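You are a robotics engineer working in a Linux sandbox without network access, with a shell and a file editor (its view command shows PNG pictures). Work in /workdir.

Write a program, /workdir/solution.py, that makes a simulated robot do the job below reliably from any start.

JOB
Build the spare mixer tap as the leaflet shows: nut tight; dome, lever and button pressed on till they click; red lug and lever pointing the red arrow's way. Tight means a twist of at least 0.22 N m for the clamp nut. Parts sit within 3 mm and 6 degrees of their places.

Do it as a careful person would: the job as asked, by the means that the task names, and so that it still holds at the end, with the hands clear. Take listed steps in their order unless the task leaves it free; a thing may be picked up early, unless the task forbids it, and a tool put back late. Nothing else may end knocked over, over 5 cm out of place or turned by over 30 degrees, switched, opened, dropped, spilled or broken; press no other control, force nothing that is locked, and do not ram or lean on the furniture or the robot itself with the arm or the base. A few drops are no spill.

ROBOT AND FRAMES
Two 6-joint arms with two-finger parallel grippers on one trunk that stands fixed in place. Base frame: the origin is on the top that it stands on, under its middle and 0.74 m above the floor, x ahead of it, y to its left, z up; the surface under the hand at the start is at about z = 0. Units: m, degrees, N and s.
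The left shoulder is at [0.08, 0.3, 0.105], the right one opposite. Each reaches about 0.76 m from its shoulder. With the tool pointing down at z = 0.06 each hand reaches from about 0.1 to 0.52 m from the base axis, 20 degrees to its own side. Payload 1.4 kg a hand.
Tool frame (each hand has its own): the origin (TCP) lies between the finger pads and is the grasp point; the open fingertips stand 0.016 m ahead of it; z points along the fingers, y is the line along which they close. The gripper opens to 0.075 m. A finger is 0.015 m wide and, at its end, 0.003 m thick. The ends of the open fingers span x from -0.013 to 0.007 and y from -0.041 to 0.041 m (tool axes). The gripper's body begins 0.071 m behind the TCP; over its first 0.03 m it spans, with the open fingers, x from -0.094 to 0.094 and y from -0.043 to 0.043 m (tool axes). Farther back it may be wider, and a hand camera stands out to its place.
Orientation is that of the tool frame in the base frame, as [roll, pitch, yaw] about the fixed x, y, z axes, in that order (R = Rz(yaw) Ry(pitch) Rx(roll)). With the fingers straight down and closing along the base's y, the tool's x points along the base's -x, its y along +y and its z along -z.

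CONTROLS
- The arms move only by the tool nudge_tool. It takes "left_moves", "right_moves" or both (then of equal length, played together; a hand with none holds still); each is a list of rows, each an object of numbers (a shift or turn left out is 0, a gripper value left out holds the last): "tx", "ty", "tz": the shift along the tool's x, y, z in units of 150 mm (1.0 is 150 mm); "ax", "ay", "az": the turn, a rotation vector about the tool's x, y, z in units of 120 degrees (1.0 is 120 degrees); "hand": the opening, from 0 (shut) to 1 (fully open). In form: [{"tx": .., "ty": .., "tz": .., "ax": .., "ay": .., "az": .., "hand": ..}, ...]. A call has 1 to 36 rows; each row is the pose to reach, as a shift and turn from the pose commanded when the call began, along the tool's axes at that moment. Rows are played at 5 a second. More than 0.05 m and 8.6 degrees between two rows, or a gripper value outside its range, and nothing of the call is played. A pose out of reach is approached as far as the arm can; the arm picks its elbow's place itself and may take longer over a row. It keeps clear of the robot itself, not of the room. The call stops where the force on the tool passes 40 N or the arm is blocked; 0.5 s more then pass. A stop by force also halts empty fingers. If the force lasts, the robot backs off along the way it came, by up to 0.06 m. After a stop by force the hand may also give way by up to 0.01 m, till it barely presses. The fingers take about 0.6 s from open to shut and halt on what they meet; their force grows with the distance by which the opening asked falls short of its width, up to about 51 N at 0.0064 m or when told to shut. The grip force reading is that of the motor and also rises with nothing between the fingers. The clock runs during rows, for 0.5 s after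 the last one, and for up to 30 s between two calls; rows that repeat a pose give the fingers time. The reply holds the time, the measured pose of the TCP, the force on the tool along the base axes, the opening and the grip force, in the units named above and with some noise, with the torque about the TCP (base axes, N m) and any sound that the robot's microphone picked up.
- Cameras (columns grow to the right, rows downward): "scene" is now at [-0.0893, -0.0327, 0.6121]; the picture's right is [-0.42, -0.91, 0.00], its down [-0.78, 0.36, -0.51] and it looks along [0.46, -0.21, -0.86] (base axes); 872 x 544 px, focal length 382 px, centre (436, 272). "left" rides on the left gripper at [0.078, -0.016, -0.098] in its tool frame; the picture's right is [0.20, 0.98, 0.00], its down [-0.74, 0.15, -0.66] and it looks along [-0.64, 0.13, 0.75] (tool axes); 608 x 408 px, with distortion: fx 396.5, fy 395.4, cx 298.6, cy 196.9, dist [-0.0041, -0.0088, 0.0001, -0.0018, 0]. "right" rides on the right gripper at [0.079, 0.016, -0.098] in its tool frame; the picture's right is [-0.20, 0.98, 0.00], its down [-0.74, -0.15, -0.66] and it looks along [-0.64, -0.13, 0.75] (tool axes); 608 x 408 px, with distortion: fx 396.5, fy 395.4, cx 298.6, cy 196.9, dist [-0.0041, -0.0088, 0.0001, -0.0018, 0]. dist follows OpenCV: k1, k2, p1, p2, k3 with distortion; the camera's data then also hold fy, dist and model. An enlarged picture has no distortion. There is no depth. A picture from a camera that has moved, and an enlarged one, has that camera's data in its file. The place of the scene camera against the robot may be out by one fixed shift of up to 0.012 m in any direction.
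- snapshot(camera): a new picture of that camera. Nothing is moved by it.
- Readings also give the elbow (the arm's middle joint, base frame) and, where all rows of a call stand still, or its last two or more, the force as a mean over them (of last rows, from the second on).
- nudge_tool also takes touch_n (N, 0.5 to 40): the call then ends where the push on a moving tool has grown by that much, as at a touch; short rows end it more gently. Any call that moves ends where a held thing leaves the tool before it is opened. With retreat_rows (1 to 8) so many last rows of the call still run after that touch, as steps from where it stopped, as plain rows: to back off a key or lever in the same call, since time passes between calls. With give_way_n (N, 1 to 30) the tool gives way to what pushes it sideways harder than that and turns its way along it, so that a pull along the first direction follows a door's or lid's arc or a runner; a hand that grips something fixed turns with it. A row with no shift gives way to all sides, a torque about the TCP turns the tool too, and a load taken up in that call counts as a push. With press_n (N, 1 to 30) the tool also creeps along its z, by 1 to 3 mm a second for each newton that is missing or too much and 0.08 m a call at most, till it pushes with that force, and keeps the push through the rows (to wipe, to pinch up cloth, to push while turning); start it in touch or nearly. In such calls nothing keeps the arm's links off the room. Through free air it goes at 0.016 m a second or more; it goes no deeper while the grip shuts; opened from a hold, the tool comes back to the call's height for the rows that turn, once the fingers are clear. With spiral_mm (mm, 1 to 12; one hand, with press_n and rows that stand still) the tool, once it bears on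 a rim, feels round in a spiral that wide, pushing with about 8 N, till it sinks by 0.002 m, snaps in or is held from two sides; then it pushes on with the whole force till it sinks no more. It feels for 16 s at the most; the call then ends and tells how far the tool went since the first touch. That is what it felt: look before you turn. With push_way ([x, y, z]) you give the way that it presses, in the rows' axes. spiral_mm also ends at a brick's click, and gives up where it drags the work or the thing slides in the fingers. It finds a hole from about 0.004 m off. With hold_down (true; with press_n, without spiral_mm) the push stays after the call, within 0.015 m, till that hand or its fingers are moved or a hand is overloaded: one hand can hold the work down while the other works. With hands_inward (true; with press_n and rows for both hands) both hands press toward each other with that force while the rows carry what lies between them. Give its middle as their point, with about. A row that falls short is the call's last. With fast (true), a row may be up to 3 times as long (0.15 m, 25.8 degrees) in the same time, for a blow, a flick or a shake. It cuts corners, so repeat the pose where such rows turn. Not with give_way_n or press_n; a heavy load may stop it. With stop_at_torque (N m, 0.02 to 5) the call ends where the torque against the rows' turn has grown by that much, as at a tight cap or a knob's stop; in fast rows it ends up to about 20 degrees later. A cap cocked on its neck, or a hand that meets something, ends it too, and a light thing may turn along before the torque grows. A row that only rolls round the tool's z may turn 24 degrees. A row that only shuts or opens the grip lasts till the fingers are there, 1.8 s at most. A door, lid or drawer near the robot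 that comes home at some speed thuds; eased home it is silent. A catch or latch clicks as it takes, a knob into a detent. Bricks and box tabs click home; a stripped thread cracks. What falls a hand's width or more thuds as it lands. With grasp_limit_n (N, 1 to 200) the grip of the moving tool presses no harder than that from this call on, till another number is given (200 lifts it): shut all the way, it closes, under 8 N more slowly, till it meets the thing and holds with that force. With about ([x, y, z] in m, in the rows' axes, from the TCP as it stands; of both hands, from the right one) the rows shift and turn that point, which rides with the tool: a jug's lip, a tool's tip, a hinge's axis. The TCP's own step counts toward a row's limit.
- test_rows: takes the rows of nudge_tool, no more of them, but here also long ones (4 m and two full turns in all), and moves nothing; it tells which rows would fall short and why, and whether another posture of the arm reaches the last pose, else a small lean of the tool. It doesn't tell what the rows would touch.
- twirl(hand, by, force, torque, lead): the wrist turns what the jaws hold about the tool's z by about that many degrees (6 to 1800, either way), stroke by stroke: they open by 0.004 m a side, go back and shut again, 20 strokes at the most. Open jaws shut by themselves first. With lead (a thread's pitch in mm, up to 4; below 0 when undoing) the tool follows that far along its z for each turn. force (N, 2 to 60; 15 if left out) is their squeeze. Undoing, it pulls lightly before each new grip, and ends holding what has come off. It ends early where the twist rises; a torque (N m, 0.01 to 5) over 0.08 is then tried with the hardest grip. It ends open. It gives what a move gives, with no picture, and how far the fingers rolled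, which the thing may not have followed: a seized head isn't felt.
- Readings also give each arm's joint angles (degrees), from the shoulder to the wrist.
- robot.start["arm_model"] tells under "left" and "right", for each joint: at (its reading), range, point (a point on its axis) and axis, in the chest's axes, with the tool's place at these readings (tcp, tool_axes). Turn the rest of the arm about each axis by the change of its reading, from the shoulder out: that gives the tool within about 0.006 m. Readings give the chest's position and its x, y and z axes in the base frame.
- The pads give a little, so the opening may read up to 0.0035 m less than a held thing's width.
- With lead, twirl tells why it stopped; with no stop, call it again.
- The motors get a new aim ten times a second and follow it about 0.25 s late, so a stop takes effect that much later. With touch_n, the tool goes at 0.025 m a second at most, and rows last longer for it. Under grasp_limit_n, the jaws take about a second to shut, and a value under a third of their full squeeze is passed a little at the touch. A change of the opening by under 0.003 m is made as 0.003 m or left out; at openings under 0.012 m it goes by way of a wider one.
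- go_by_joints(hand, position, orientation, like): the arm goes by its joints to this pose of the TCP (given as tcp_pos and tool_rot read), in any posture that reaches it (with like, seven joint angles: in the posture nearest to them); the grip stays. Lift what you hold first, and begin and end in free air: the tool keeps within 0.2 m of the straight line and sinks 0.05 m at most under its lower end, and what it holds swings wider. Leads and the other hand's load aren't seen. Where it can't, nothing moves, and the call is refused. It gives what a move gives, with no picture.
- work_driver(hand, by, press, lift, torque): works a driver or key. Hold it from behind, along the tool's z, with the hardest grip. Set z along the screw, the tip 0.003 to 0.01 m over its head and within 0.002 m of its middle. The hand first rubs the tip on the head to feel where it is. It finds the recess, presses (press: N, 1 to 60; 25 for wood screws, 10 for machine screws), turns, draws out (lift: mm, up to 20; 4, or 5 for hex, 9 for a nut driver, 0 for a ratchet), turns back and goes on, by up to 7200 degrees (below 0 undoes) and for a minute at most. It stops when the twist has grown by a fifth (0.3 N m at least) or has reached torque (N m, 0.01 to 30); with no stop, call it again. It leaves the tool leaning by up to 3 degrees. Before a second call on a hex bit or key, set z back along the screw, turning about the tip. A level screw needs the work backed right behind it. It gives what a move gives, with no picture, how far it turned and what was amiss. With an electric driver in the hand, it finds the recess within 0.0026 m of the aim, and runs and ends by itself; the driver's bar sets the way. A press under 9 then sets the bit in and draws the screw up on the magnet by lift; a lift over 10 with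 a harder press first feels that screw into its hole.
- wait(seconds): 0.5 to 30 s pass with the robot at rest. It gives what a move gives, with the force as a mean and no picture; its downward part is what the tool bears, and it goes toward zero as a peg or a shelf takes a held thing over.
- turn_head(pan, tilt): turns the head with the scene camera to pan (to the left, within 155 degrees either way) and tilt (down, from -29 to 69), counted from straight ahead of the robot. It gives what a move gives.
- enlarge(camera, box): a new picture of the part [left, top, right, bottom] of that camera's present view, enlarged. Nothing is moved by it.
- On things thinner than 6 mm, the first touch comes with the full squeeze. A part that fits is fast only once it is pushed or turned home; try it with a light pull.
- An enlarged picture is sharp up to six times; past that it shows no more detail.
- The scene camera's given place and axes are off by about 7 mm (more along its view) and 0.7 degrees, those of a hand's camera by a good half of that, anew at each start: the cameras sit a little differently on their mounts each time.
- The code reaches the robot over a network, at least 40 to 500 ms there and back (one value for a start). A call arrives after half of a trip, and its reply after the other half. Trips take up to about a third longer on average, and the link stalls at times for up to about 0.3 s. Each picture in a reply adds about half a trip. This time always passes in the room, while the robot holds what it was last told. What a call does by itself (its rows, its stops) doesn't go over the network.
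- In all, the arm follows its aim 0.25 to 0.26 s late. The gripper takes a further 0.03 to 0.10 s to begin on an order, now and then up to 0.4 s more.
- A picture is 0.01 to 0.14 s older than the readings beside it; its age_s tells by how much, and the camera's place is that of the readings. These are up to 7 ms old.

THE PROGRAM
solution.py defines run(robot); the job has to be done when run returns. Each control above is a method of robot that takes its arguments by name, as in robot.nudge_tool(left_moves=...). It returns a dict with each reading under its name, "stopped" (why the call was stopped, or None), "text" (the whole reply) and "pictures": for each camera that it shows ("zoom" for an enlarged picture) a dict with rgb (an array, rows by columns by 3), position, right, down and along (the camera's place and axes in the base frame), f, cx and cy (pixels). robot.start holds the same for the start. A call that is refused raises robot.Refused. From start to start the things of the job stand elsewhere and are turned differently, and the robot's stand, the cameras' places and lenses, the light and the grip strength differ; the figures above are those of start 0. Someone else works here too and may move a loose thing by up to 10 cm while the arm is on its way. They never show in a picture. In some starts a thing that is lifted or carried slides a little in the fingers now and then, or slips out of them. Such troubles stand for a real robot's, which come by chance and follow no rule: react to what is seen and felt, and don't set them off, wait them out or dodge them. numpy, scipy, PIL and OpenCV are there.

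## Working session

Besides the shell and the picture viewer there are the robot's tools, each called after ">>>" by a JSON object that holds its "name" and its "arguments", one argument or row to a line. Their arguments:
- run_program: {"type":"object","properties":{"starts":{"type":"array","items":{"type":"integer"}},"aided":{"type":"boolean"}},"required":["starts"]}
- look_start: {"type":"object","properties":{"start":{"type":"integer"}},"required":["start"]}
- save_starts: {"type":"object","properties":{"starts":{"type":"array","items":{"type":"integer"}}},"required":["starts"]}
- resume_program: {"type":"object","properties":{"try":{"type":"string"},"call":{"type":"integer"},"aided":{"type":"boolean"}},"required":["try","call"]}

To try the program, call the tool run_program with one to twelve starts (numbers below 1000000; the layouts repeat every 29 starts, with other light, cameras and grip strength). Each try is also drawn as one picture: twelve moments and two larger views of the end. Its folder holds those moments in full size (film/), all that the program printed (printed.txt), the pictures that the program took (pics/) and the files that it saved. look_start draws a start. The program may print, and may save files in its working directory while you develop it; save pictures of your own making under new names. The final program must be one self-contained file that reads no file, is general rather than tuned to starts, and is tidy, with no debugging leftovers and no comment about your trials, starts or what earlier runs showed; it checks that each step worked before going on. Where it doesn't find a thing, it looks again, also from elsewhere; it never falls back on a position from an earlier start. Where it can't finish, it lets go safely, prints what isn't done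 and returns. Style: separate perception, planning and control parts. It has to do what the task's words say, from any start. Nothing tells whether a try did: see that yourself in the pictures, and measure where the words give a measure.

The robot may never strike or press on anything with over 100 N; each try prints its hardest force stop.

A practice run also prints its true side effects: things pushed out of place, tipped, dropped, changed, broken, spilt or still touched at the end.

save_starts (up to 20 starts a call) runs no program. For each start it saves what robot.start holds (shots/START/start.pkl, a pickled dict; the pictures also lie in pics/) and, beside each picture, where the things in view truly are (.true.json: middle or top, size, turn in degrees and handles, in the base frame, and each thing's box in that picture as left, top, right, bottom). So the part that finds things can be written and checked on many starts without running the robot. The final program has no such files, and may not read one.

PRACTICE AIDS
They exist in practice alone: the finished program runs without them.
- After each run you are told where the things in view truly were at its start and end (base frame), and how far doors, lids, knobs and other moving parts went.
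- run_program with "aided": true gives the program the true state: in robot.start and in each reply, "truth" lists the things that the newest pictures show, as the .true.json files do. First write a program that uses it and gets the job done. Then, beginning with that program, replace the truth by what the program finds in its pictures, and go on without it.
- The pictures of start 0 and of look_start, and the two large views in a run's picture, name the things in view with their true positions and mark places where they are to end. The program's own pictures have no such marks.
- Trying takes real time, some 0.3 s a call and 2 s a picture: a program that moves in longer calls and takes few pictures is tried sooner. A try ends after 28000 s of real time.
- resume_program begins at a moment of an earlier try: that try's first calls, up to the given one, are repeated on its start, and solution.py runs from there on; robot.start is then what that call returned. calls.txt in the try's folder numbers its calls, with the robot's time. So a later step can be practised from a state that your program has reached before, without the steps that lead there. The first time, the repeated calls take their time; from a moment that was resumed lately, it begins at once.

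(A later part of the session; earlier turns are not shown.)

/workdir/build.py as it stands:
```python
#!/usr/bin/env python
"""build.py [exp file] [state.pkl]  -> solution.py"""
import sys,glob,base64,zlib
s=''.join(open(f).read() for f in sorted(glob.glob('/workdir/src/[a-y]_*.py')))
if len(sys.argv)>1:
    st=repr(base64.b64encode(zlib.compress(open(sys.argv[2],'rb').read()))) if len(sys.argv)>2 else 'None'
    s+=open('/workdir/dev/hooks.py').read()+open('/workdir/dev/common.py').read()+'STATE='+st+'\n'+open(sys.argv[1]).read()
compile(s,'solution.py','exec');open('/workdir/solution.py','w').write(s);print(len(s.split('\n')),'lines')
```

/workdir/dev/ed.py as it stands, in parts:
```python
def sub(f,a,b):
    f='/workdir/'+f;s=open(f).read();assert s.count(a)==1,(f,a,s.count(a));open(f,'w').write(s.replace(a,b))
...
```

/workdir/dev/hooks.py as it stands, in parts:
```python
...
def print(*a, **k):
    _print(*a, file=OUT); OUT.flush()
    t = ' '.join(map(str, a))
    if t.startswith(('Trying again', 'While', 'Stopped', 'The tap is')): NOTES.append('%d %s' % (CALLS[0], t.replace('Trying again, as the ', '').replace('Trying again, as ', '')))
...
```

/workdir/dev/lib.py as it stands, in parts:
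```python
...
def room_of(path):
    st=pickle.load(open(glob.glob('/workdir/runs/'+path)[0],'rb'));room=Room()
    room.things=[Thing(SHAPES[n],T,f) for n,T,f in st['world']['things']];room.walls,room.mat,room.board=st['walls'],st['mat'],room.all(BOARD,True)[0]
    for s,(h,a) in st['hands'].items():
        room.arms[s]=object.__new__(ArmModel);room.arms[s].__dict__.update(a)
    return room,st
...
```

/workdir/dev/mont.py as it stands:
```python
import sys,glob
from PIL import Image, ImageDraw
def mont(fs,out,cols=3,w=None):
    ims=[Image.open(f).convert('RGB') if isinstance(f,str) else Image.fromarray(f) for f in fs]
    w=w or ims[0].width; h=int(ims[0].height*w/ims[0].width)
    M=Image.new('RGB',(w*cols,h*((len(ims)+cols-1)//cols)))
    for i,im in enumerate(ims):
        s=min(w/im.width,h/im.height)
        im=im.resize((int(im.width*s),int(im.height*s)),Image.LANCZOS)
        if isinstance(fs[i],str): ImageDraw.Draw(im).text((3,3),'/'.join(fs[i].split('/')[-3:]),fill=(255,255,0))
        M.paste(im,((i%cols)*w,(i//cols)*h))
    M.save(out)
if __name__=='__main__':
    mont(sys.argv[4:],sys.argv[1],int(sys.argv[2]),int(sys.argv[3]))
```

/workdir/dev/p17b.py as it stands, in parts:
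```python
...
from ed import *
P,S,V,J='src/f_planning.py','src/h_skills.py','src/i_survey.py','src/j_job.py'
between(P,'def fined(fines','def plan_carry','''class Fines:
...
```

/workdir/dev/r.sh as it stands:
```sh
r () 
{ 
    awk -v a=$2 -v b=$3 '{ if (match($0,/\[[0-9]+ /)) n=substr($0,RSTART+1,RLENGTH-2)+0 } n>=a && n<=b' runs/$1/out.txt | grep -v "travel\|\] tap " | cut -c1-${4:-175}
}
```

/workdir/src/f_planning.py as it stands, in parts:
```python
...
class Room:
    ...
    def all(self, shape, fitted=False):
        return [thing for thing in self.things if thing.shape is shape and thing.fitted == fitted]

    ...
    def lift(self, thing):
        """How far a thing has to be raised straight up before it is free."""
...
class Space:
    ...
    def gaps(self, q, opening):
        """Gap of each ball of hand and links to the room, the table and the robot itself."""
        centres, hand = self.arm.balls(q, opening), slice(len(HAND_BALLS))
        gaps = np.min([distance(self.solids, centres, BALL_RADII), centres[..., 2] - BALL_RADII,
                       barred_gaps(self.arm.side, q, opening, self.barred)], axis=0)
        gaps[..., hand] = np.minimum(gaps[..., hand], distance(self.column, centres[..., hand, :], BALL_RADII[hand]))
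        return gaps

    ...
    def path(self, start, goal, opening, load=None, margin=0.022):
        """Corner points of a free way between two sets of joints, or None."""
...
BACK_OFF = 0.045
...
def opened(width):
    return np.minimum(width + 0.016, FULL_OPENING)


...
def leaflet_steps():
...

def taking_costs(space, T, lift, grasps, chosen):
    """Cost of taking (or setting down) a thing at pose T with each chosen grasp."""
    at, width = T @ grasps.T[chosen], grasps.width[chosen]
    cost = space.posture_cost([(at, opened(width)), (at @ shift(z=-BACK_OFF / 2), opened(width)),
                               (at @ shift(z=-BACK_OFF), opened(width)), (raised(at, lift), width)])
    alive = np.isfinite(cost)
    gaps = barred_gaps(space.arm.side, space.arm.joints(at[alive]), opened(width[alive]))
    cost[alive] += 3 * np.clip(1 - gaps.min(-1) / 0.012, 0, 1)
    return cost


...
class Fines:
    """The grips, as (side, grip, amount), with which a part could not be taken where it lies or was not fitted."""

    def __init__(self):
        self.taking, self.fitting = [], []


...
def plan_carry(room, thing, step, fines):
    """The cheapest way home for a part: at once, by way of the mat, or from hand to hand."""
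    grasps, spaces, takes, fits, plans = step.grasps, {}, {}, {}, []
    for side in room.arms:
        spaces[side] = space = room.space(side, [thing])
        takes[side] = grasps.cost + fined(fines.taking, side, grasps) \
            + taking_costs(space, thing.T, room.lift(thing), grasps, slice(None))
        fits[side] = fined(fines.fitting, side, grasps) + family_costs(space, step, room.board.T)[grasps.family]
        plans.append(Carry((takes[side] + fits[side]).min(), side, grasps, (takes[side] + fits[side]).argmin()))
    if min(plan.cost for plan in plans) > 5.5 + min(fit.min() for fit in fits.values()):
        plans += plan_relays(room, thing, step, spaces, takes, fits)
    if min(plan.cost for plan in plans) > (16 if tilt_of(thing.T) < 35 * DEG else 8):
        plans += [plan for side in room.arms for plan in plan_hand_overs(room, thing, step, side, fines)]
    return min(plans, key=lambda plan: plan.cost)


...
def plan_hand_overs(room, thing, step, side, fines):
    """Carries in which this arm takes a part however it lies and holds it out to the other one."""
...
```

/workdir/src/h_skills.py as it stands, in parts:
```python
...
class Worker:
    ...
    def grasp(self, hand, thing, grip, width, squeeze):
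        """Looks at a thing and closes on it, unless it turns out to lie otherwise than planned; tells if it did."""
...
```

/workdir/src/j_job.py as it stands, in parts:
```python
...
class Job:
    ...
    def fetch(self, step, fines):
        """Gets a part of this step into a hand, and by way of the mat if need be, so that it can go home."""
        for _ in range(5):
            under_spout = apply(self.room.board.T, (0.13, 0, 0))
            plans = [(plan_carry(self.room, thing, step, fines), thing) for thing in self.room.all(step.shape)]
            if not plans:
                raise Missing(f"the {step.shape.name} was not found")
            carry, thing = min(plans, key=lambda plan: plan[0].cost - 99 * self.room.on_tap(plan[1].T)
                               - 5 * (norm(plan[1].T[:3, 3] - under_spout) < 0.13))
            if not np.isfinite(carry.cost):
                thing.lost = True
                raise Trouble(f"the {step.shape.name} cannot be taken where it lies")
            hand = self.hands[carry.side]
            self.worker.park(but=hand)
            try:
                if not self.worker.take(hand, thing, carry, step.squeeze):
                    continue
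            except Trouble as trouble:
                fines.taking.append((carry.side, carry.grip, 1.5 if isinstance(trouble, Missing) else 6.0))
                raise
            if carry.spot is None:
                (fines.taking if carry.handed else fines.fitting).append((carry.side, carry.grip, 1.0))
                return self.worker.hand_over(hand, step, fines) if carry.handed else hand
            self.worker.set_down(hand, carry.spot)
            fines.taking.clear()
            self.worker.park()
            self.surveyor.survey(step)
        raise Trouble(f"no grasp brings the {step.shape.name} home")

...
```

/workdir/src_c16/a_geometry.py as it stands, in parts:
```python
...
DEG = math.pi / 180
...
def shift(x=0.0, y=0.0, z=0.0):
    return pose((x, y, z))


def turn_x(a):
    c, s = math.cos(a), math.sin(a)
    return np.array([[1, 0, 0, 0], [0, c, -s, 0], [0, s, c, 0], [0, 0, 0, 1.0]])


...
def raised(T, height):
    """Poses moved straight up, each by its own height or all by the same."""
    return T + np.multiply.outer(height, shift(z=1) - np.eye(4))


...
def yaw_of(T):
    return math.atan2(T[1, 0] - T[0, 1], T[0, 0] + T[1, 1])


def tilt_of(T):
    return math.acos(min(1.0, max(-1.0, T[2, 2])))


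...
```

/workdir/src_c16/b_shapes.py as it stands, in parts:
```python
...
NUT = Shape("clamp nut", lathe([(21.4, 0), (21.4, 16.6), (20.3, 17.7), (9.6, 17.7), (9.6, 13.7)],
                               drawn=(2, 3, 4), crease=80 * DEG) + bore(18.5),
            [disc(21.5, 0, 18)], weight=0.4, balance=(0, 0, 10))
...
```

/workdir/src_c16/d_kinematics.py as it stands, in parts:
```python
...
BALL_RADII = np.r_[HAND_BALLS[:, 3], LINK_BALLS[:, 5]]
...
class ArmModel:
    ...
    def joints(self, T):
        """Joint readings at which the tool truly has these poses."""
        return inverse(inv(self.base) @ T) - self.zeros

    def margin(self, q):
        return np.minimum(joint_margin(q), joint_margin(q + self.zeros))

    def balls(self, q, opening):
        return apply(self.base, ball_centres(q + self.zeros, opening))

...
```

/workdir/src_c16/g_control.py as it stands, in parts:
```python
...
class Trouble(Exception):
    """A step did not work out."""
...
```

```bash
cd /workdir; sed -n 620,805p src/f_planning.py; cat dev/pc1.py; grep -n "def room_of" -A16 dev/lib.py
```

```text
    plans = []
    for k in np.argsort(hopes)[:min(150, np.isfinite(hopes).sum())]:
        if plans and min(plan.cost for plan in plans) < hopes[k] + 3.0:
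            break
        best = []
        for options in legs:
            costs = [(cost + taking_costs(spaces[side], spots[k], 0.025, grasps, chosen), side, chosen)
                     for side, (chosen, cost, _) in options.items()]
            best.append(min((c.min(), side, chosen[c.argmin()]) for c, side, chosen in costs))
        (down, side, grasp), (up, _, _) = best
        kin = np.flatnonzero(grasps.family == grasps.family[grasp])
        taken = kin[takes[side][kin].argmin()]
        plans.append(Carry(down + up + cramped[k] + 2.0, side, grasps, taken,
                           spots[k] @ grasps.T[grasp] @ inv(grasps.T[taken])))
    return plans


def hand_solids(grip, width):
    """What a hand at this pose takes up while its fingers open from that width."""
    heights, shut, wide = np.arange(-62, 16, 3.0), width / 2 / MM, opened(width) / 2 / MM
    z, backs, _, _, outers = np.array(FINGER_SECTIONS).T
    blades = [block(back, FINGER_FRONT, *sorted((side * shut, side * (wide + outer))), low, low + 3.4) for side in (-1, 1)
              for low, back, outer in zip(heights, np.interp(heights, z, backs), np.interp(heights, z, outers))]
    return placed(blades + [(pose(ball[:3]), np.full(3, ball[3]), ball[3]) for ball in HAND_BALLS[BALL_FINGER == 0]], grip)


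class Meeting:
    """Finds where in the air, and with which grasp, an arm can best take a part that the other one holds out."""

    def __init__(self, room, thing, step, side, fines):
        self.shape, self.grasps = step.shape, step.grasps
        self.taker, self.giver = (Space(room.arms[arm], room.solids([thing])) for arm in (side, other_side(side)))
        self.costs = step.grasps.cost + fined(fines.fitting, side, step.grasps) + np.minimum(
            family_costs(room.space(side, [thing]), step, room.board.T), 5)[step.grasps.family]
        places = np.random.default_rng(0).uniform((0.2, -0.15, 0.12), (0.45, 0.15, 0.36), (3000, 3))
        self.poses = np.array([pose(place, R) @ pose(-step.shape.balance) for place, R in
                               zip(places, Rotation.random(len(places), 0).as_matrix())])
        self.heights = 6 * places[:, 2]

    def clear_grasps(self, grip, width):
        """Some of the best grasps that keep clear of a hand with this grip, and their costs."""
        T, widths, solids = self.grasps.T, self.grasps.width, hand_solids(grip, width)
        gaps = np.min([distance(solids, hand_ball_centres(T @ shift(z=-back), opening), HAND_BALLS[:, 3]) for back, opening in
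                       ((0, widths), (0, opened(widths)), (0.01, opened(widths)), (0.03, opened(widths)))], axis=0)
        tightness = np.clip(1 - gaps / np.where(BALL_FINGER != 0, 0.008, 0.035), 0, 1).max(1)
        costs = np.where(tightness < 0.75, self.costs + 4 * tightness ** 2, np.inf)
        usable = np.flatnonzero(costs < costs.min() + 2.5)
        usable = usable[::1 + len(usable) // 50]
        return usable, costs[usable]

    def plan(self, grip, width):
        """Cost, pose of the part and index of the taker's grasp, for a giver with this grip."""
        usable, costs = self.clear_grasps(grip, width)
        held = self.heights + self.giver.posture_cost([(self.poses @ grip, None),
                                                       (self.poses @ grip @ shift(z=-BACK_OFF), None)], 6 * DEG)
        poses, held = self.poses[np.isfinite(held)], held[np.isfinite(held)]
        at = poses[:, None] @ self.grasps.T[usable]
        hopes = held[:, None] + costs + self.taker.posture_cost([(at, None), (at @ shift(z=-BACK_OFF), None)], 6 * DEG)
        where, how = np.unravel_index(np.argsort(hopes, axis=None)[:min(200, np.isfinite(hopes).sum())], hopes.shape)
        if not len(where):
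            return np.inf, None, None
        gaps, balls = [self.giver.load_gap(poses[where], self.shape)], []
        for space, T in ((self.giver, poses[where] @ grip), (self.taker, at[where, how])):
            q = space.arm.joints(np.array([T, T @ shift(z=-BACK_OFF)]))
            gaps.append(space.gaps(q, FULL_OPENING).min((0, 2)))
            balls.append(space.arm.balls(q[0], FULL_OPENING)[:, len(HAND_BALLS):])
        apart_ = np.linalg.norm(balls[0][:, None] - balls[1][:, :, None], axis=3) - LINK_BALLS[:, 5] - LINK_BALLS[:, 5:]
        gap = np.min(gaps + [apart_.min((1, 2))], axis=0)
        total = np.where(gap > 0.015, hopes[where, how] + 3 * np.clip(1 - gap / 0.04, 0, 1), np.inf)
        return total.min(), poses[where[total.argmin()]], usable[how[total.argmin()]]


def plan_hand_overs(room, thing, step, side, fines):
    """Carries in which this arm takes a part however it lies and holds it out to the other one."""
    grasps = step.pickups
    at = thing.T @ grasps.T
    costs = grasps.cost + fined(fines.taking, side, grasps) + 3 * (1 + at[:, 2, 2]) + 6 * at[:, 2, 1] ** 2 \
        + taking_costs(room.space(side, [thing]), thing.T, room.lift(thing), grasps, slice(None))
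    usable = np.flatnonzero(costs < costs.min() + 2)
    if not len(usable):
        return []
    meeting = Meeting(room, thing, step, other_side(side), fines)
    return [Carry(costs[k] + meeting.plan(grasps.T[k], grasps.width[k])[0] + 3, side, grasps, k, handed=True)
            for k in {costs.argmin(), *usable[::1 + len(usable) // 9]}]


def plan_put_down(room, space, thing, step, grip, width):
    """A pose on the mat at which the thing can be set down as it is held: the way it rests, if that can be."""
    hanging = pose(rotation=(tool_axes(0, 15 * DEG) @ inv(grip))[:3, :3])
    for rest in (step.rest, raised(hanging, -apply(hanging, thing.shape.skin)[:, 2].min())):
        spots, cost = free_spots(room, thing, rest, HEADINGS[::3])
        cost += 8 * np.abs(np.linalg.norm(spots[:, :2, 3] - space.arm.base[:2, 3], axis=1) - 0.3) \
            + 3 * np.abs(spots[:, 1, 3]) + space.posture_cost([(spots @ grip, None)])
        best = np.argsort(cost)[:400]
        at = raised(spots[best] @ grip, dip(rest @ grip, 0.002))
        cost = cost[best] + space.posture_cost([(at, opened(width)), (raised(at, 0.025), width),
                                                (at @ shift(z=-BACK_OFF), opened(width))])
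        if np.isfinite(cost).any():
            return spots[best[cost.argmin()]]
    raise Trouble(f"there is no place for the {thing.shape.name}")


def leading_run(cost, q):
    """For each row of poses along an arc: how many of them, from the first on, can be passed without a jump."""
    smooth = np.nan_to_num(np.abs(np.diff(q, axis=1, prepend=q[:, :1])).max(-1), nan=9.0) < 25 * DEG
    return np.cumprod(np.isfinite(cost) & smooth, axis=1).sum(1)


def plan_stroke(space, T, grasps):
    """For the nut at pose T: the grasp at which the best clockwise stroke begins, and that stroke's angle."""
    at = T @ grasps.T
    cost = space.posture_cost([(at, opened(grasps.width)), (raised(at, -0.005), opened(grasps.width))], 4 * DEG)
    ends = cost + space.posture_cost([(at @ shift(z=-BACK_OFF), opened(grasps.width))])
    start = np.arange(len(at))
    arcs = start[:, None] - start[:, None] % len(HEADINGS) + (start[:, None] - np.arange(19)) % len(HEADINGS)
    count = leading_run(ends[arcs], space.arm.joints(at)[arcs])
    merit = np.where(np.arange(19) < count[:, None], np.arange(19) - 2 * np.maximum.accumulate(cost[arcs], axis=1), -99)
    grasp, steps = np.unravel_index(np.argmax(merit - grasps.cost[:, None]), merit.shape)
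    return int(grasp), steps * 10 * DEG


def swivel_arcs(room, spout, yaw):
    """The spout's poses along each free way round from where it points to that yaw, the shorter first."""
    now = yaw_of(inv(room.board.T) @ spout.T)
    short = wrap(yaw - now)
    solids = room.solids(fitted=False) + [solid for side in room.arms for solid in room.arm_solids(side, PARKED[side])]
    for angle in (short, short - math.copysign(2 * math.pi, short)):
        arc = np.array([room.board.T @ shift(z=spout.T[2, 3]) @ turn_z(now + a)
                        for a in np.linspace(0, angle, 2 + int(abs(angle) / (8 * DEG)))])
        gaps = distance(solids, carried(arc, SPOUT.skin)).min(1)
        if gaps.min() >= min(0.012, gaps[0] - 0.002, gaps[-1] - 0.002):
            yield arc


def plan_swivel(space, arc, grips, widths, costs):
    """The grip that takes the spout farthest along an arc: (merit, grip, number of the arc's poses passed)."""
    at, width = arc[None] @ grips[:, None], widths[:, None]
    cost = space.posture_cost([(at, opened(width))], 3 * DEG)
    count = leading_run(cost, space.arm.joints(at))
    ends = np.full(cost.shape, np.inf)
    alive = np.arange(len(arc)) < count[:, None]
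    ends[alive] = space.posture_cost([(at[alive] @ shift(z=-BACK_OFF), np.broadcast_to(opened(width), cost.shape)[alive])])
    merit = np.arange(len(arc)) + 4 * (np.arange(len(arc)) == len(arc) - 1) \
        - np.maximum.accumulate(cost, axis=1) - ends - ends[:, :1] - costs[:, None]
    merit[:, 0] = -np.inf
    grip, last = np.unravel_index(np.argmax(merit), merit.shape)
    return merit[grip, last], int(grip), int(last) + 1


def hindrance(room, spout, yaw, steps, choice=1):
    """How much harder than usual these steps are while the spout points along that yaw, if there is to be a choice
    of so many grasps."""
    before, total = spout.T, 0.0
    spout.T = room.board.T @ shift(z=before[2, 3]) @ turn_z(yaw)
    for step in steps:
        grasps, spaces = step.grasps, [room.space(side) for side in room.arms]
        fits = np.concatenate([family_costs(space, step, room.board.T) + grasps.cost[grasps.first] for space in spaces])
        costs = [np.minimum(np.sort(fits)[:choice], 22).mean()]
        if step.shape is NUT:
            span = max(plan_stroke(space, room.board.T @ shift(z=step.home), grasps)[1] for space in spaces)
            costs[0] += 2 * max(0, 100 * DEG / (span + 1e-6) - 1)
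        for thing in room.all(step.shape):
            costs.append(min((taking_costs(room.space(side, [thing]), thing.T, room.lift(thing), grasps, slice(None))
                              + grasps.cost).min() for side in room.arms))
        total += np.clip(np.array(costs) - 2.0, 0, 20).sum()
    spout.T = before
    return total


def best_spout_yaw(room, spout, steps, choice=1):
    """Where the spout should point during these steps: the arrow's way, unless it is in the hands' way there."""
    best = hindrance(room, spout, 0.0, steps, choice), 0.0
    for yaw in np.array([30, -30, 60, -60, 90, -90, 120, -120]) * DEG:
        trouble = 3.0 + 0.5 * abs(yaw)
        if trouble < best[0] and next(swivel_arcs(room, spout, yaw), None) is not None:
            best = min(best, (trouble + hindrance(room, spout, yaw, steps, choice), yaw))
    return best[1]


def plan_press(space, T, step):
    """Cost and tool pose for pressing a part at pose T down with the fingertips on its top."""
    height, gap, force = step.crown
    poses = T @ np.array([pinch(heading, lean, height, height) for lean in LEANS for heading in HEADINGS])
    cost = space.posture_cost([(raised(poses, 0.003), gap * MM), (raised(poses, 0.025), gap * MM)])
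    cost += pressing_costs(space, poses, force + 8) + np.repeat((LEANS / (25 * DEG)) ** 2, len(HEADINGS))
    return cost.min(), poses[cost.argmin()]
from lib import *
steps=leaflet_steps();out=[]
for st in range(29):
    room=Room();room.things=layout(st);room.board=[t for t in room.things if t.shape is BOARD][0];room.board.fitted=True
    mount=pose((.078,0,-.098));room.arms={s:ArmModel(s,mount) for s in ARM_BASES};row=[]
    for step in steps:
        for t in room.all(step.shape):
            c=min((taking_costs(room.space(s,[t]),t.T,room.lift(t),step.grasps,slice(None))+step.grasps.cost).min() for s in room.arms)
            if c>3: row.append('%s %.1f'%(t.shape.name,c))
    if row: print(st,row)
135:def room_of(path):
136-    st=pickle.load(open(glob.glob('/workdir/runs/'+path)[0],'rb'));room=Room()
137-    room.things=[Thing(SHAPES[n],T,f) for n,T,f in st['world']['things']];room.walls,room.mat,room.board=st['walls'],st['mat'],room.all(BOARD,True)[0]
138-    for s,(h,a) in st['hands'].items():
139-        room.arms[s]=object.__new__(ArmModel);room.arms[s].__dict__.update(a)
140-    return room,st
141-def start_of(n): return pickle.load(open(f'/workdir/shots/{n}/start.pkl','rb'))
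```

```bash
cd /workdir/dev; cat > t20.py <<'EOF'
from lib import *
room,st=room_of('043_start152/state_280*')
steps=leaflet_steps();step=[s for s in steps if s.shape is NUT][0]
nut=room.all(NUT)[0];nut.T=shift(.47932,.11506,.0182)@turn_x(math.pi)
for t in room.things: print(t.shape.name,t.T[:3,3].round(3),round(yaw_of(t.T)/DEG),t.fitted)
for side in room.arms:
    space=room.space(side,[nut])
    for nm,g in (('pick',step.pickups),('grasp',step.grasps)):
        c=taking_costs(space,nut.T,.025,g,slice(None))
        at=nut.T@g.T
        q=space.arm.joints(at);m=space.arm.margin(q)
        gp=space.gaps(q[m>0],opened(g.width[m>0]))
        print(side,nm,len(c),np.isfinite(c).sum(),c.min(),(m>2*DEG).sum(),np.sort(gp.min(-1))[-5:]*1e3)
        if nm=='pick':
            idx=np.flatnonzero(m>0)[np.argsort(gp.min(-1))[-5:]]
            for k in idx:
                gg=space.gaps(q[k],opened(g.width[k]));b=gg.argmin();print('  ',k,at[k,:3,2].round(2),at[k,:3,1].round(2),round(m[k]/DEG),b,space.arm.balls(q[k],opened(g.width[k]))[b].round(3),BALL_RADII[b],c[k])
    P=plan_hand_overs(room,nut,step,side,Fines());print([p.cost for p in P])
EOF
python t20.py
```

```text
board [0.311 0.125 0.   ] -180 True
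leaflet [0.596 0.181 0.   ] 1 False
spout stand [ 0.512 -0.131  0.   ] -111 False
plate rest [0.288 0.436 0.   ] 75 False
gasket [0.311 0.125 0.041] -180 True
spout [0.311 0.125 0.064] -152 True
clamp nut [0.479 0.115 0.018] 0 False
cartridge [0.311 0.125 0.105] -180 True
button [ 0.183  0.153 -0.   ] 0 False
lever [ 0.354 -0.258 -0.   ] 166 False
dome [ 0.107 -0.023  0.   ] 0 False
bearing ring [0.311 0.125 0.105] -180 True
bearing ring [0.311 0.125 0.056] -180 True
deck plate [0.311 0.125 0.045] -180 True
left pick 864 0 inf 161 [-3.5715 -3.5425 -0.9325 -0.4015 -0.1597]
   779 [ 0.2   0.17 -0.97] [ 0.64 -0.77  0.  ] 13 0 [0.503 0.095 0.008] 0.0014 inf
   398 [ 0.47  0.17 -0.87] [-0.34  0.94 -0.  ] 50 65 [0.348 0.082 0.073] 0.023 inf
   518 [ 0.43 -0.25 -0.87] [ 0.5   0.87 -0.  ] 54 1 [0.501 0.138 0.01 ] 0.0014 inf
   374 [ 0.43  0.25 -0.87] [-0.5   0.87 -0.  ] 44 23 [0.501 0.092 0.01 ] 0.0014 inf
   803 [ 0.22  0.13 -0.97] [ 0.5  -0.87  0.  ] 2 0 [0.499 0.091 0.008] 0.0014 inf
left grasp 684 0 inf 0 []
[]
right pick 864 0 inf 59 [-9.7073 -8.2027 -6.3043 -3.6774 -0.4015]
   279 [ 0.24  0.66 -0.71] [-0.94  0.34 -0.  ] 45 22 [0.508 0.105 0.005] 0.0014 inf
   302 [ 0.25  0.43 -0.87] [-0.87  0.5  -0.  ] 6 23 [0.509 0.105 0.01 ] 0.0014 inf
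   326 [ 0.32  0.38 -0.87] [-0.77  0.64 -0.  ] 10 23 [0.507 0.1   0.01 ] 0.0014 inf
   350 [ 0.38  0.32 -0.87] [-0.64  0.77 -0.  ] 10 23 [0.504 0.096 0.01 ] 0.0014 inf
   374 [ 0.43  0.25 -0.87] [-0.5   0.87 -0.  ] 6 23 [0.501 0.092 0.01 ] 0.0014 inf
right grasp 684 0 inf 0 []
[]
```

View /workdir/runs/043_start152/film.png

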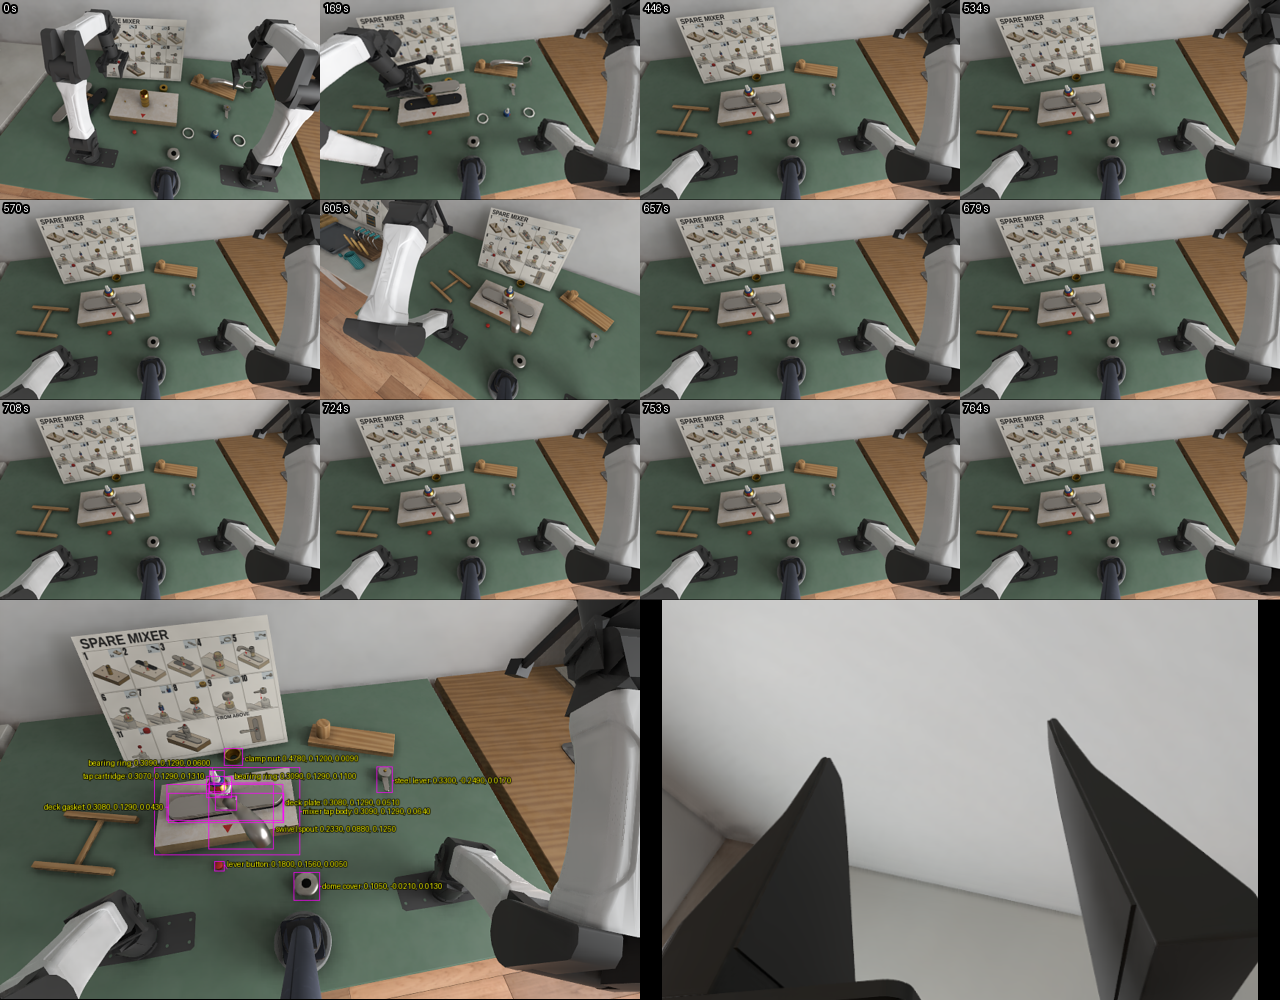

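```bash
cd /workdir; python - <<'EOF'
import sys;sys.path.insert(0,'dev')
from ed import *
f='src/f_planning.py'
sub(f,'''def taking_costs(space, T, lift, grasps, chosen):
    """Cost of taking (or setting down) a thing at pose T with each chosen grasp."""''','''def taking_costs(space, T, lift, grasps, chosen=slice(None), give=0.0):
    """Cost of taking (or setting down) a thing at pose T with each chosen grasp."""''')
sub(f,'''(at @ shift(z=-BACK_OFF), opened(width)), (raised(at, lift), width)])
    alive''','''(at @ shift(z=-BACK_OFF), opened(width)), (raised(at, lift), width)], give=give)
    alive''')
sub(f,'''    """The grips, as (side, grip, amount), with which a part could not be taken where it lies or was not fitted."""

    def __init__(self):
        self.taking, self.fitting = [], []
''','''    """The grips, as (side, grip, amount), with which a part could not be taken where it lies or was not fitted,
    and how much of the margins may be given up as it lies in a tight place."""

    def __init__(self):
        self.taking, self.fitting, self.give = [], [], 0.0
''')
sub(f,"taking_costs(space, thing.T, room.lift(thing), grasps, slice(None))\n        fits","taking_costs(space, thing.T, room.lift(thing), grasps, give=fines.give)\n        fits")
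sub(f,"+ taking_costs(room.space(side, [thing]), thing.T, room.lift(thing), grasps, slice(None))\n    usable","+ taking_costs(room.space(side, [thing]), thing.T, room.lift(thing), grasps, give=fines.give)\n    usable")
sub(f,'''            costs.append(min((taking_costs(room.space(side, [thing]), thing.T, room.lift(thing), grasps, slice(None))
                              + grasps.cost).min() for side in room.arms))''','''            ways = grasps if tilt_of(thing.T) < 35 * DEG else step.pickups
            costs.append(min((taking_costs(room.space(side, [thing]), thing.T, room.lift(thing), ways) + ways.cost).min()
                             for side in room.arms))''')
sub('src/j_job.py','''                thing.lost = True
                raise Trouble(f"the {step.shape.name} cannot be taken where it lies")''','''                thing.lost, fines.give = True, min(fines.give + 0.003, 0.009)
                raise Trouble(f"the {step.shape.name} cannot be taken where it lies")''')
sub('src/j_job.py','''            fines.taking.clear()
''','''            fines.taking, fines.give = [], 0.0
''')
EOF
cd dev; cat > t20.py <<'EOF'
from lib import *
room,st=room_of('043_start152/state_280*')
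steps=leaflet_steps();step=[s for s in steps if s.shape is NUT][0]
nut=room.all(NUT)[0];nut.T=shift(.47932,.11506,.0182)@turn_x(math.pi)
for give in (0,.003,.006,.009):
    f=Fines();f.give=give;t=time.time()
    c=plan_carry(room,nut,step,f);at=nut.T@c.grip
    print(give,c.cost,c.side,c.handed,at[:3,2].round(2),at[:3,1].round(2),time.time()-t)
    if np.isfinite(c.cost):
        space=room.space(c.side,[nut]);
        for b in (0,.02,.045):
            q=space.arm.joints(at@shift(z=-b));gg=space.gaps(q,opened(c.width));k=np.argsort(gg)[:4];print('  ',k,(gg[k]*1e3).round(1),space.arm.balls(q,opened(c.width))[k[0]].round(3))
EOF
python t20.py
```

```text
0 inf left False [-0.64  0.    0.77] [ 0. -1.  0.] 0.09788942337036133
0.003 6.033821636785577 left True [ 0.2   0.17 -0.97] [ 0.64 -0.77  0.  ] 1.6206085681915283
   [ 0  2  1 43] [-3.6 -0.1  1.1  2.1] [0.503 0.095 0.008]
   [0 2 1 4] [ 9.6 13.  14.2 17. ] [0.499 0.091 0.027]
   [0 2 1 4] [26.  29.4 30.6 33.4] [0.494 0.087 0.051]
0.006 5.741305786527852 left True [ 0. -0. -1.] [ 0.77 -0.64  0.  ] 1.86271071434021
   [0 2 1 4] [-6.4 -3.9 -1.3 -1.1] [0.505 0.098 0.006]
   [ 0  2 65  1] [3.6 6.1 7.6 8.7] [0.505 0.098 0.027]
   [ 0 65  2  1] [16.1 18.1 18.6 21.2] [0.505 0.098 0.051]
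0.009 5.32513304555558 left True [ 0.17  0.2  -0.97] [ 0.77 -0.64  0.  ] 3.2387590408325195
   [0 2 1 4] [-6.4 -3.1 -2.6  0.5] [0.506 0.099 0.008]
   [0 2 1 4] [ 6.2  9.5 10.  13.1] [0.503 0.095 0.027]
   [0 2 1 4] [22.  25.2 25.7 28.8] [0.499 0.09  0.051]
```

```bash
cd /workdir; cat dev/exp13.py; grep -n "STATE" dev/hooks.py | head; sed -n 292,300p runs/043_start152/calls.txt | cut -c1-150; python build.py dev/exp13.py runs/043_start152/state_280_clamp_nut.pkl
```

```text
def body(job):
    job.steps_all=job.steps
    n=job.done
    b=Job.mount
    def once(self,step):
        if self.done>n: raise SystemError
        return b(self,step)
    Job.mount=once
    try: whole(job)
    except SystemError: pass
def run(robot): dev_main(robot,body)
103:    if STATE:
107:    if STATE:
108:        load_state(w, STATE)
173:        if not STATE: job.prepare()
292 437.5 s nudge_tool
293 438.8 s nudge_tool
294 440.6 s nudge_tool
295 444.2 s nudge_tool
296 444.2 s snapshot
297 444.3 s enlarge
298 444.8 s snapshot
299 445.1 s enlarge
300 445.4 s enlarge
3403 lines
```

>>> {"name": "resume_program", "arguments": {
  "try": "runs/043_start152",
  "call": 303
}}

```text
start 152: the program ran to its end; ended at 728 s after 150 calls; force stops 0; side effects: none; picture: runs/044_start152/film.png
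truly, at the start (base frame, m): mixer tap body middle [0.309, 0.129, 0.064], turned -89.0 degrees; deck gasket middle [0.272, 0.395, 0.016], turned -15.0 degrees; deck plate middle [0.295, 0.484, 0.02], turned -15.0 degrees; bearing ring middle [0.202, -0.29, 0.004], turned 0.0 degrees; swivel spout middle [0.496, -0.281, 0.031], turned 178.0 degrees; bearing ring middle [0.207, -0.077, 0.004], turned 115.0 degrees; tap cartridge middle [0.21, -0.187, 0.026], turned -45.0 degrees; clamp nut middle [0.441, 0.06, 0.009], turned 141.0 degrees; dome cover middle [0.105, -0.021, 0.013], turned 145.0 degrees; steel lever middle [0.33, -0.249, 0.017], turned -103.0 degrees; lever button middle [0.18, 0.156, 0.005], turned 170.0 degrees; spout stand middle [0.484, -0.2, 0.029], turned -110.0 degrees; plate rest middle [0.284, 0.439, 0.007], turned -105.0 degrees; leaflet middle [0.595, 0.187, 0.133], turned -87.0 degrees
truly, at the end (base frame, m): mixer tap body middle [0.309, 0.129, 0.064], turned -89.0 degrees; deck gasket middle [0.308, 0.129, 0.043], turned -89.0 degrees; deck plate middle [0.308, 0.129, 0.051], turned 91.0 degrees; bearing ring middle [0.309, 0.129, 0.11], turned -31.0 degrees; swivel spout middle [0.233, 0.088, 0.125], turned -61.0 degrees; bearing ring middle [0.309, 0.129, 0.06], turned 119.0 degrees; tap cartridge middle [0.307, 0.129, 0.131], turned -89.0 degrees; clamp nut middle [0.309, 0.129, 0.126], turned 87.0 degrees; dome cover middle [0.105, -0.021, 0.013], turned 145.0 degrees; steel lever middle [0.33, -0.249, 0.017], turned -103.0 degrees; lever button middle [0.18, 0.156, 0.005], turned 170.0 degrees
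done 7 283 clamp nut is not where it was. | 297 clamp nut cannot be taken where it lies. | 318 a pose is out of reach. | 326 clamp nut cannot be fitted as it is held.
```

```bash
cd /workdir; . dev/r.sh; r 044_start152 296 380 170 | grep -v "IDENT\|front clamp nut 0.[0-3]"
```

```text
[296 464s] ontap spout 0.90 181 [ 0.24 -0.03 65.58 -0.43  1.88 27.96]
== [297 464s] clamp nut [479.33 115.08  18.4 ] left inf  None
Trying again, as the clamp nut cannot be taken where it lies.
[299 464s] front board 0.96 342 [311.18 125.09  -0.32] -180 0 [ 0.27  0.09 -0.32  0.02 -0.09  0.  ]
   forget clamp nut [479.33 115.08  18.4 ]
[301 464s] ontap clamp nut 0.26 85 [  0.01   0.2  119.79  -0.18  -0.25 -82.47]
[306 464s] front clamp nut 0.80 278 [476.72 114.46  21.23] 100 179 [-2.6  -0.62  2.83  0.06 -0.03  0.  ]
[308 464s] front clamp nut 0.80 280 [476.52 114.42  21.45] 102 179 [-2.5  -0.57  2.72  0.05 -0.01  0.  ]
== survey [308 464s] lack [] 272 27
== spout yaw 29.999999999999996
[309 464s] ontap spout 0.89 180 [ 0.25 -0.03 65.58 -0.39  1.89 27.98]
== [310 464s] clamp nut [479.28 115.06  18.45] right 6.0 HANDED None
[312 498s] front clamp nut 0.61 212 [480.31 116.07  18.93] 33 179 [ 1.03  1.01  0.48 -1.35  1.74  0.56]
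   [315 502s] settled miss [-3.62 -1.15 -5.03 -0.69  0.64  0.3 ] F [1.7 1.8 0.2] M [ 0.04  0.01 -0.02] op 60.0 0.1
   [317 504s] settled miss [-0.33  0.13 -0.72  0.02  0.06 -0.09] F [-0.4 -0.9  0.4] M [-0.02  0.01  0.04] op 60.0 0.0
   [318 505s] fingers miss [ 0.05 -0.08 -0.42  0.15 -0.1   0.02] F [-0.3 -0.5 -0.1] M [ 0.02 -0.03  0.05] op 42.8 33.8
Trying again, as a pose is out of reach.
[325 516s] front board 0.95 339 [311.17 125.09  -0.3 ] -180 0 [ 0.26  0.09 -0.3   0.01 -0.09 -0.  ]
== survey [326 516s] lack [] 271 28
Trying again, as the clamp nut cannot be fitted as it is held.
[328 523s] held 0.71 248 [ 3.37  0.2  -1.37  0.05  3.41  0.33]
   [329 525s] lower to 22.7 lag 0.5 miss [-1.55  0.65  0.53 -0.25  0.39  0.37] F [0.9 0.  1.6] M [ 0.02 -0.02  0.01] op 42.6 33.0
   [330 526s] bear [3.] at 22.7 lag 0.2 miss [-1.75  0.45 -0.29 -0.08  0.29  0.38] F [-0.1  0.1  2.2] M [ 0.03 -0.02 -0.01] op 42.6 32.9
   [332 528s] fingers miss [-0.3   0.31  0.2   0.13  0.03  0.23] F [-0.2 -0.2  0.2] M [-0.01 -0.01  0.01] op 58.6 0.0
[336 534s] front board 0.96 340 [311.17 125.09  -0.31] -180 0 [ 0.26  0.09 -0.31  0.01 -0.09  0.  ]
[338 534s] front clamp nut 0.49 170 [257.76 -91.94  18.64] 98 165 [-0.47 -2.38 -4.27  0.41 -0.05 -0.  ]
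== survey [338 534s] lack [] 271 28
== [339 534s] clamp nut [257.58 -92.58  18.22] right 4.5 HANDED None
[341 547s] front clamp nut 0.62 211 [256.24 -94.86  18.35] 115 179 [-1.34 -2.28  0.14 -1.12  0.56 -0.46]
   [344 550s] settled miss [ 0.35  0.66 -1.43 -0.2   0.06  0.14] F [-2.1 -0.1 -1.3] M [-0.02  0.   -0.02] op 58.6 0.0
   [345 551s] settled miss [ 0.37  0.73 -0.33 -0.2   0.06  0.14] F [0.3 1.  0.9] M [-0.01  0.03 -0.01] op 58.6 0.1
   [346 553s] fingers miss [-0.14 -0.57 -1.21 -0.28  0.26 -0.04] F [-1.2  0.2  0.2] M [ 0.01 -0.05  0.03] op 43.2 32.8
[348 554s] held 0.59 204 [-1.74 -0.24 -0.92 -0.16 -0.66  0.01]
[351 566s] front clamp nut 0.81 285 [408.36  18.82 162.84] 97 89 [-3.46  3.62 -0.27  0.12  0.59  0.31]
   [352 567s] settled miss [ 0.63 -0.38  0.03  0.05 -0.05  0.  ] F [3.6 1.  0. ] M [-0.01  0.04 -0.07] op 59.2 0.1
   [353 568s] settled miss [-0.36 -0.06  0.11  0.04  0.05  0.1 ] F [-0.2  0.9  0.9] M [ 0.02 -0.02  0.01] op 59.2 0.2
   [354 570s] fingers miss [-0.16 -0.16 -0.12  0.05  0.05  0.2 ] F [0.1 0.6 0.1] M [-0.05  0.    0.04] op 43.2 32.5
   [356 571s] fingers miss [-1.29  0.5  -0.72 -0.    0.    0.1 ] F [0.2 0.4 0.1] M [-0.01  0.   -0.01] op 59.0 0.0
[360 582s]   tapfit 0.78 229 [-0.27 -0.06  1.42  0.05 -0.16  0.03]
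[360 582s] held 0.89 327 [ 0.6   0.16  0.98 -0.08  0.23  0.11]
   [363 585s] settled miss [-0.74  0.08  0.18 -0.1  -0.04 -0.08] F [ 0.   0.  -0.9] M [0.01 0.03 0.  ] op 43.2 32.7
[363 585s] witness [ 41.03  -3.84  10.43  47.3   26.75 -26.18]
[366 590s]   tapfit 0.77 221 [ 0.05  0.02  1.29  0.03 -0.16  0.12]
[366 590s] held 0.89 327 [ 0.   -0.   -0.01 -0.   -0.02 -0.04]
[366 590s]   tapfit 0.60 176 [-0.51 -1.13  0.18 -0.11  0.13  0.11]
[366 590s] TRI clamp nut [0.89 0.67] 477 [ 0.16 -0.08 -0.16  0.3   0.21  0.85] depth 1.10
   [369 593s] settled miss [ 0.15  0.11 -0.23  0.16 -0.1   0.11] F [ 0.4  0.6 -1.3] M [-0.02 -0.02 -0.02] op 43.2 33.1
[371 593s]   tapfit 0.74 220 [ 0.29  0.29  1.19  0.01 -0.11  0.12]
[371 593s] held 0.89 329 [-0.15  0.05  0.12 -0.05 -0.17 -0.22]
[371 593s]   tapfit 0.58 167 [-0.54 -1.28  0.16 -0.1   0.14  0.1 ]
[371 593s] TRI clamp nut [0.88 0.67] 474 [ 0.15 -0.06 -0.14  0.16  0.2   0.44] depth 1.16
   [372 595s] lower to 161.3 lag -1.5 miss [-0.32  0.8  -1.5   0.25  0.08  0.13] F [ 0.1  0.  -0.7] M [-0.01  0.05  0.  ] op 43.2 33.2
   [374 597s] settled miss [-0.22  0.5  -1.12  0.26 -0.06  0.07] F [ 0.2 -0.5 -1.1] M [ 0.01 -0.02  0.02] op 43.2 33.3
   [375 599s] lower to 132.8 lag -0.9 miss [-0.34  1.19 -0.89  0.23  0.21  0.09] F [ 1.9  0.1 -0.6] M [0.02 0.02 0.01] op 43.2 32.9
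   [376 600s] lower to 122.8 lag 0.3 miss [ 0.04  0.16  0.33 -0.07 -0.06  0.04] F [ 0.  -0.1  1.1] M [ 0.09  0.04 -0.01] op 43.2 33.3
   [377 602s] bear [2.5] at 122.8 lag -0.1 miss [ 0.14  0.64 -0.4  -0.21 -0.09  0.09] F [-0.5 -0.3  1.3] M [ 0.08 -0.08  0.04] op 43.2 33.0
   BIAS clamp nut felt [ 0.17  0.57 -0.07 -0.21 -0.09  0.09]
   [379 603s] fingers miss [ 0.21  0.38  0.37 -0.05 -0.21  0.04] F [ 0.3 -1.  -0.1] M [0.06 0.03 0.  ] op 59.2 0.0
```

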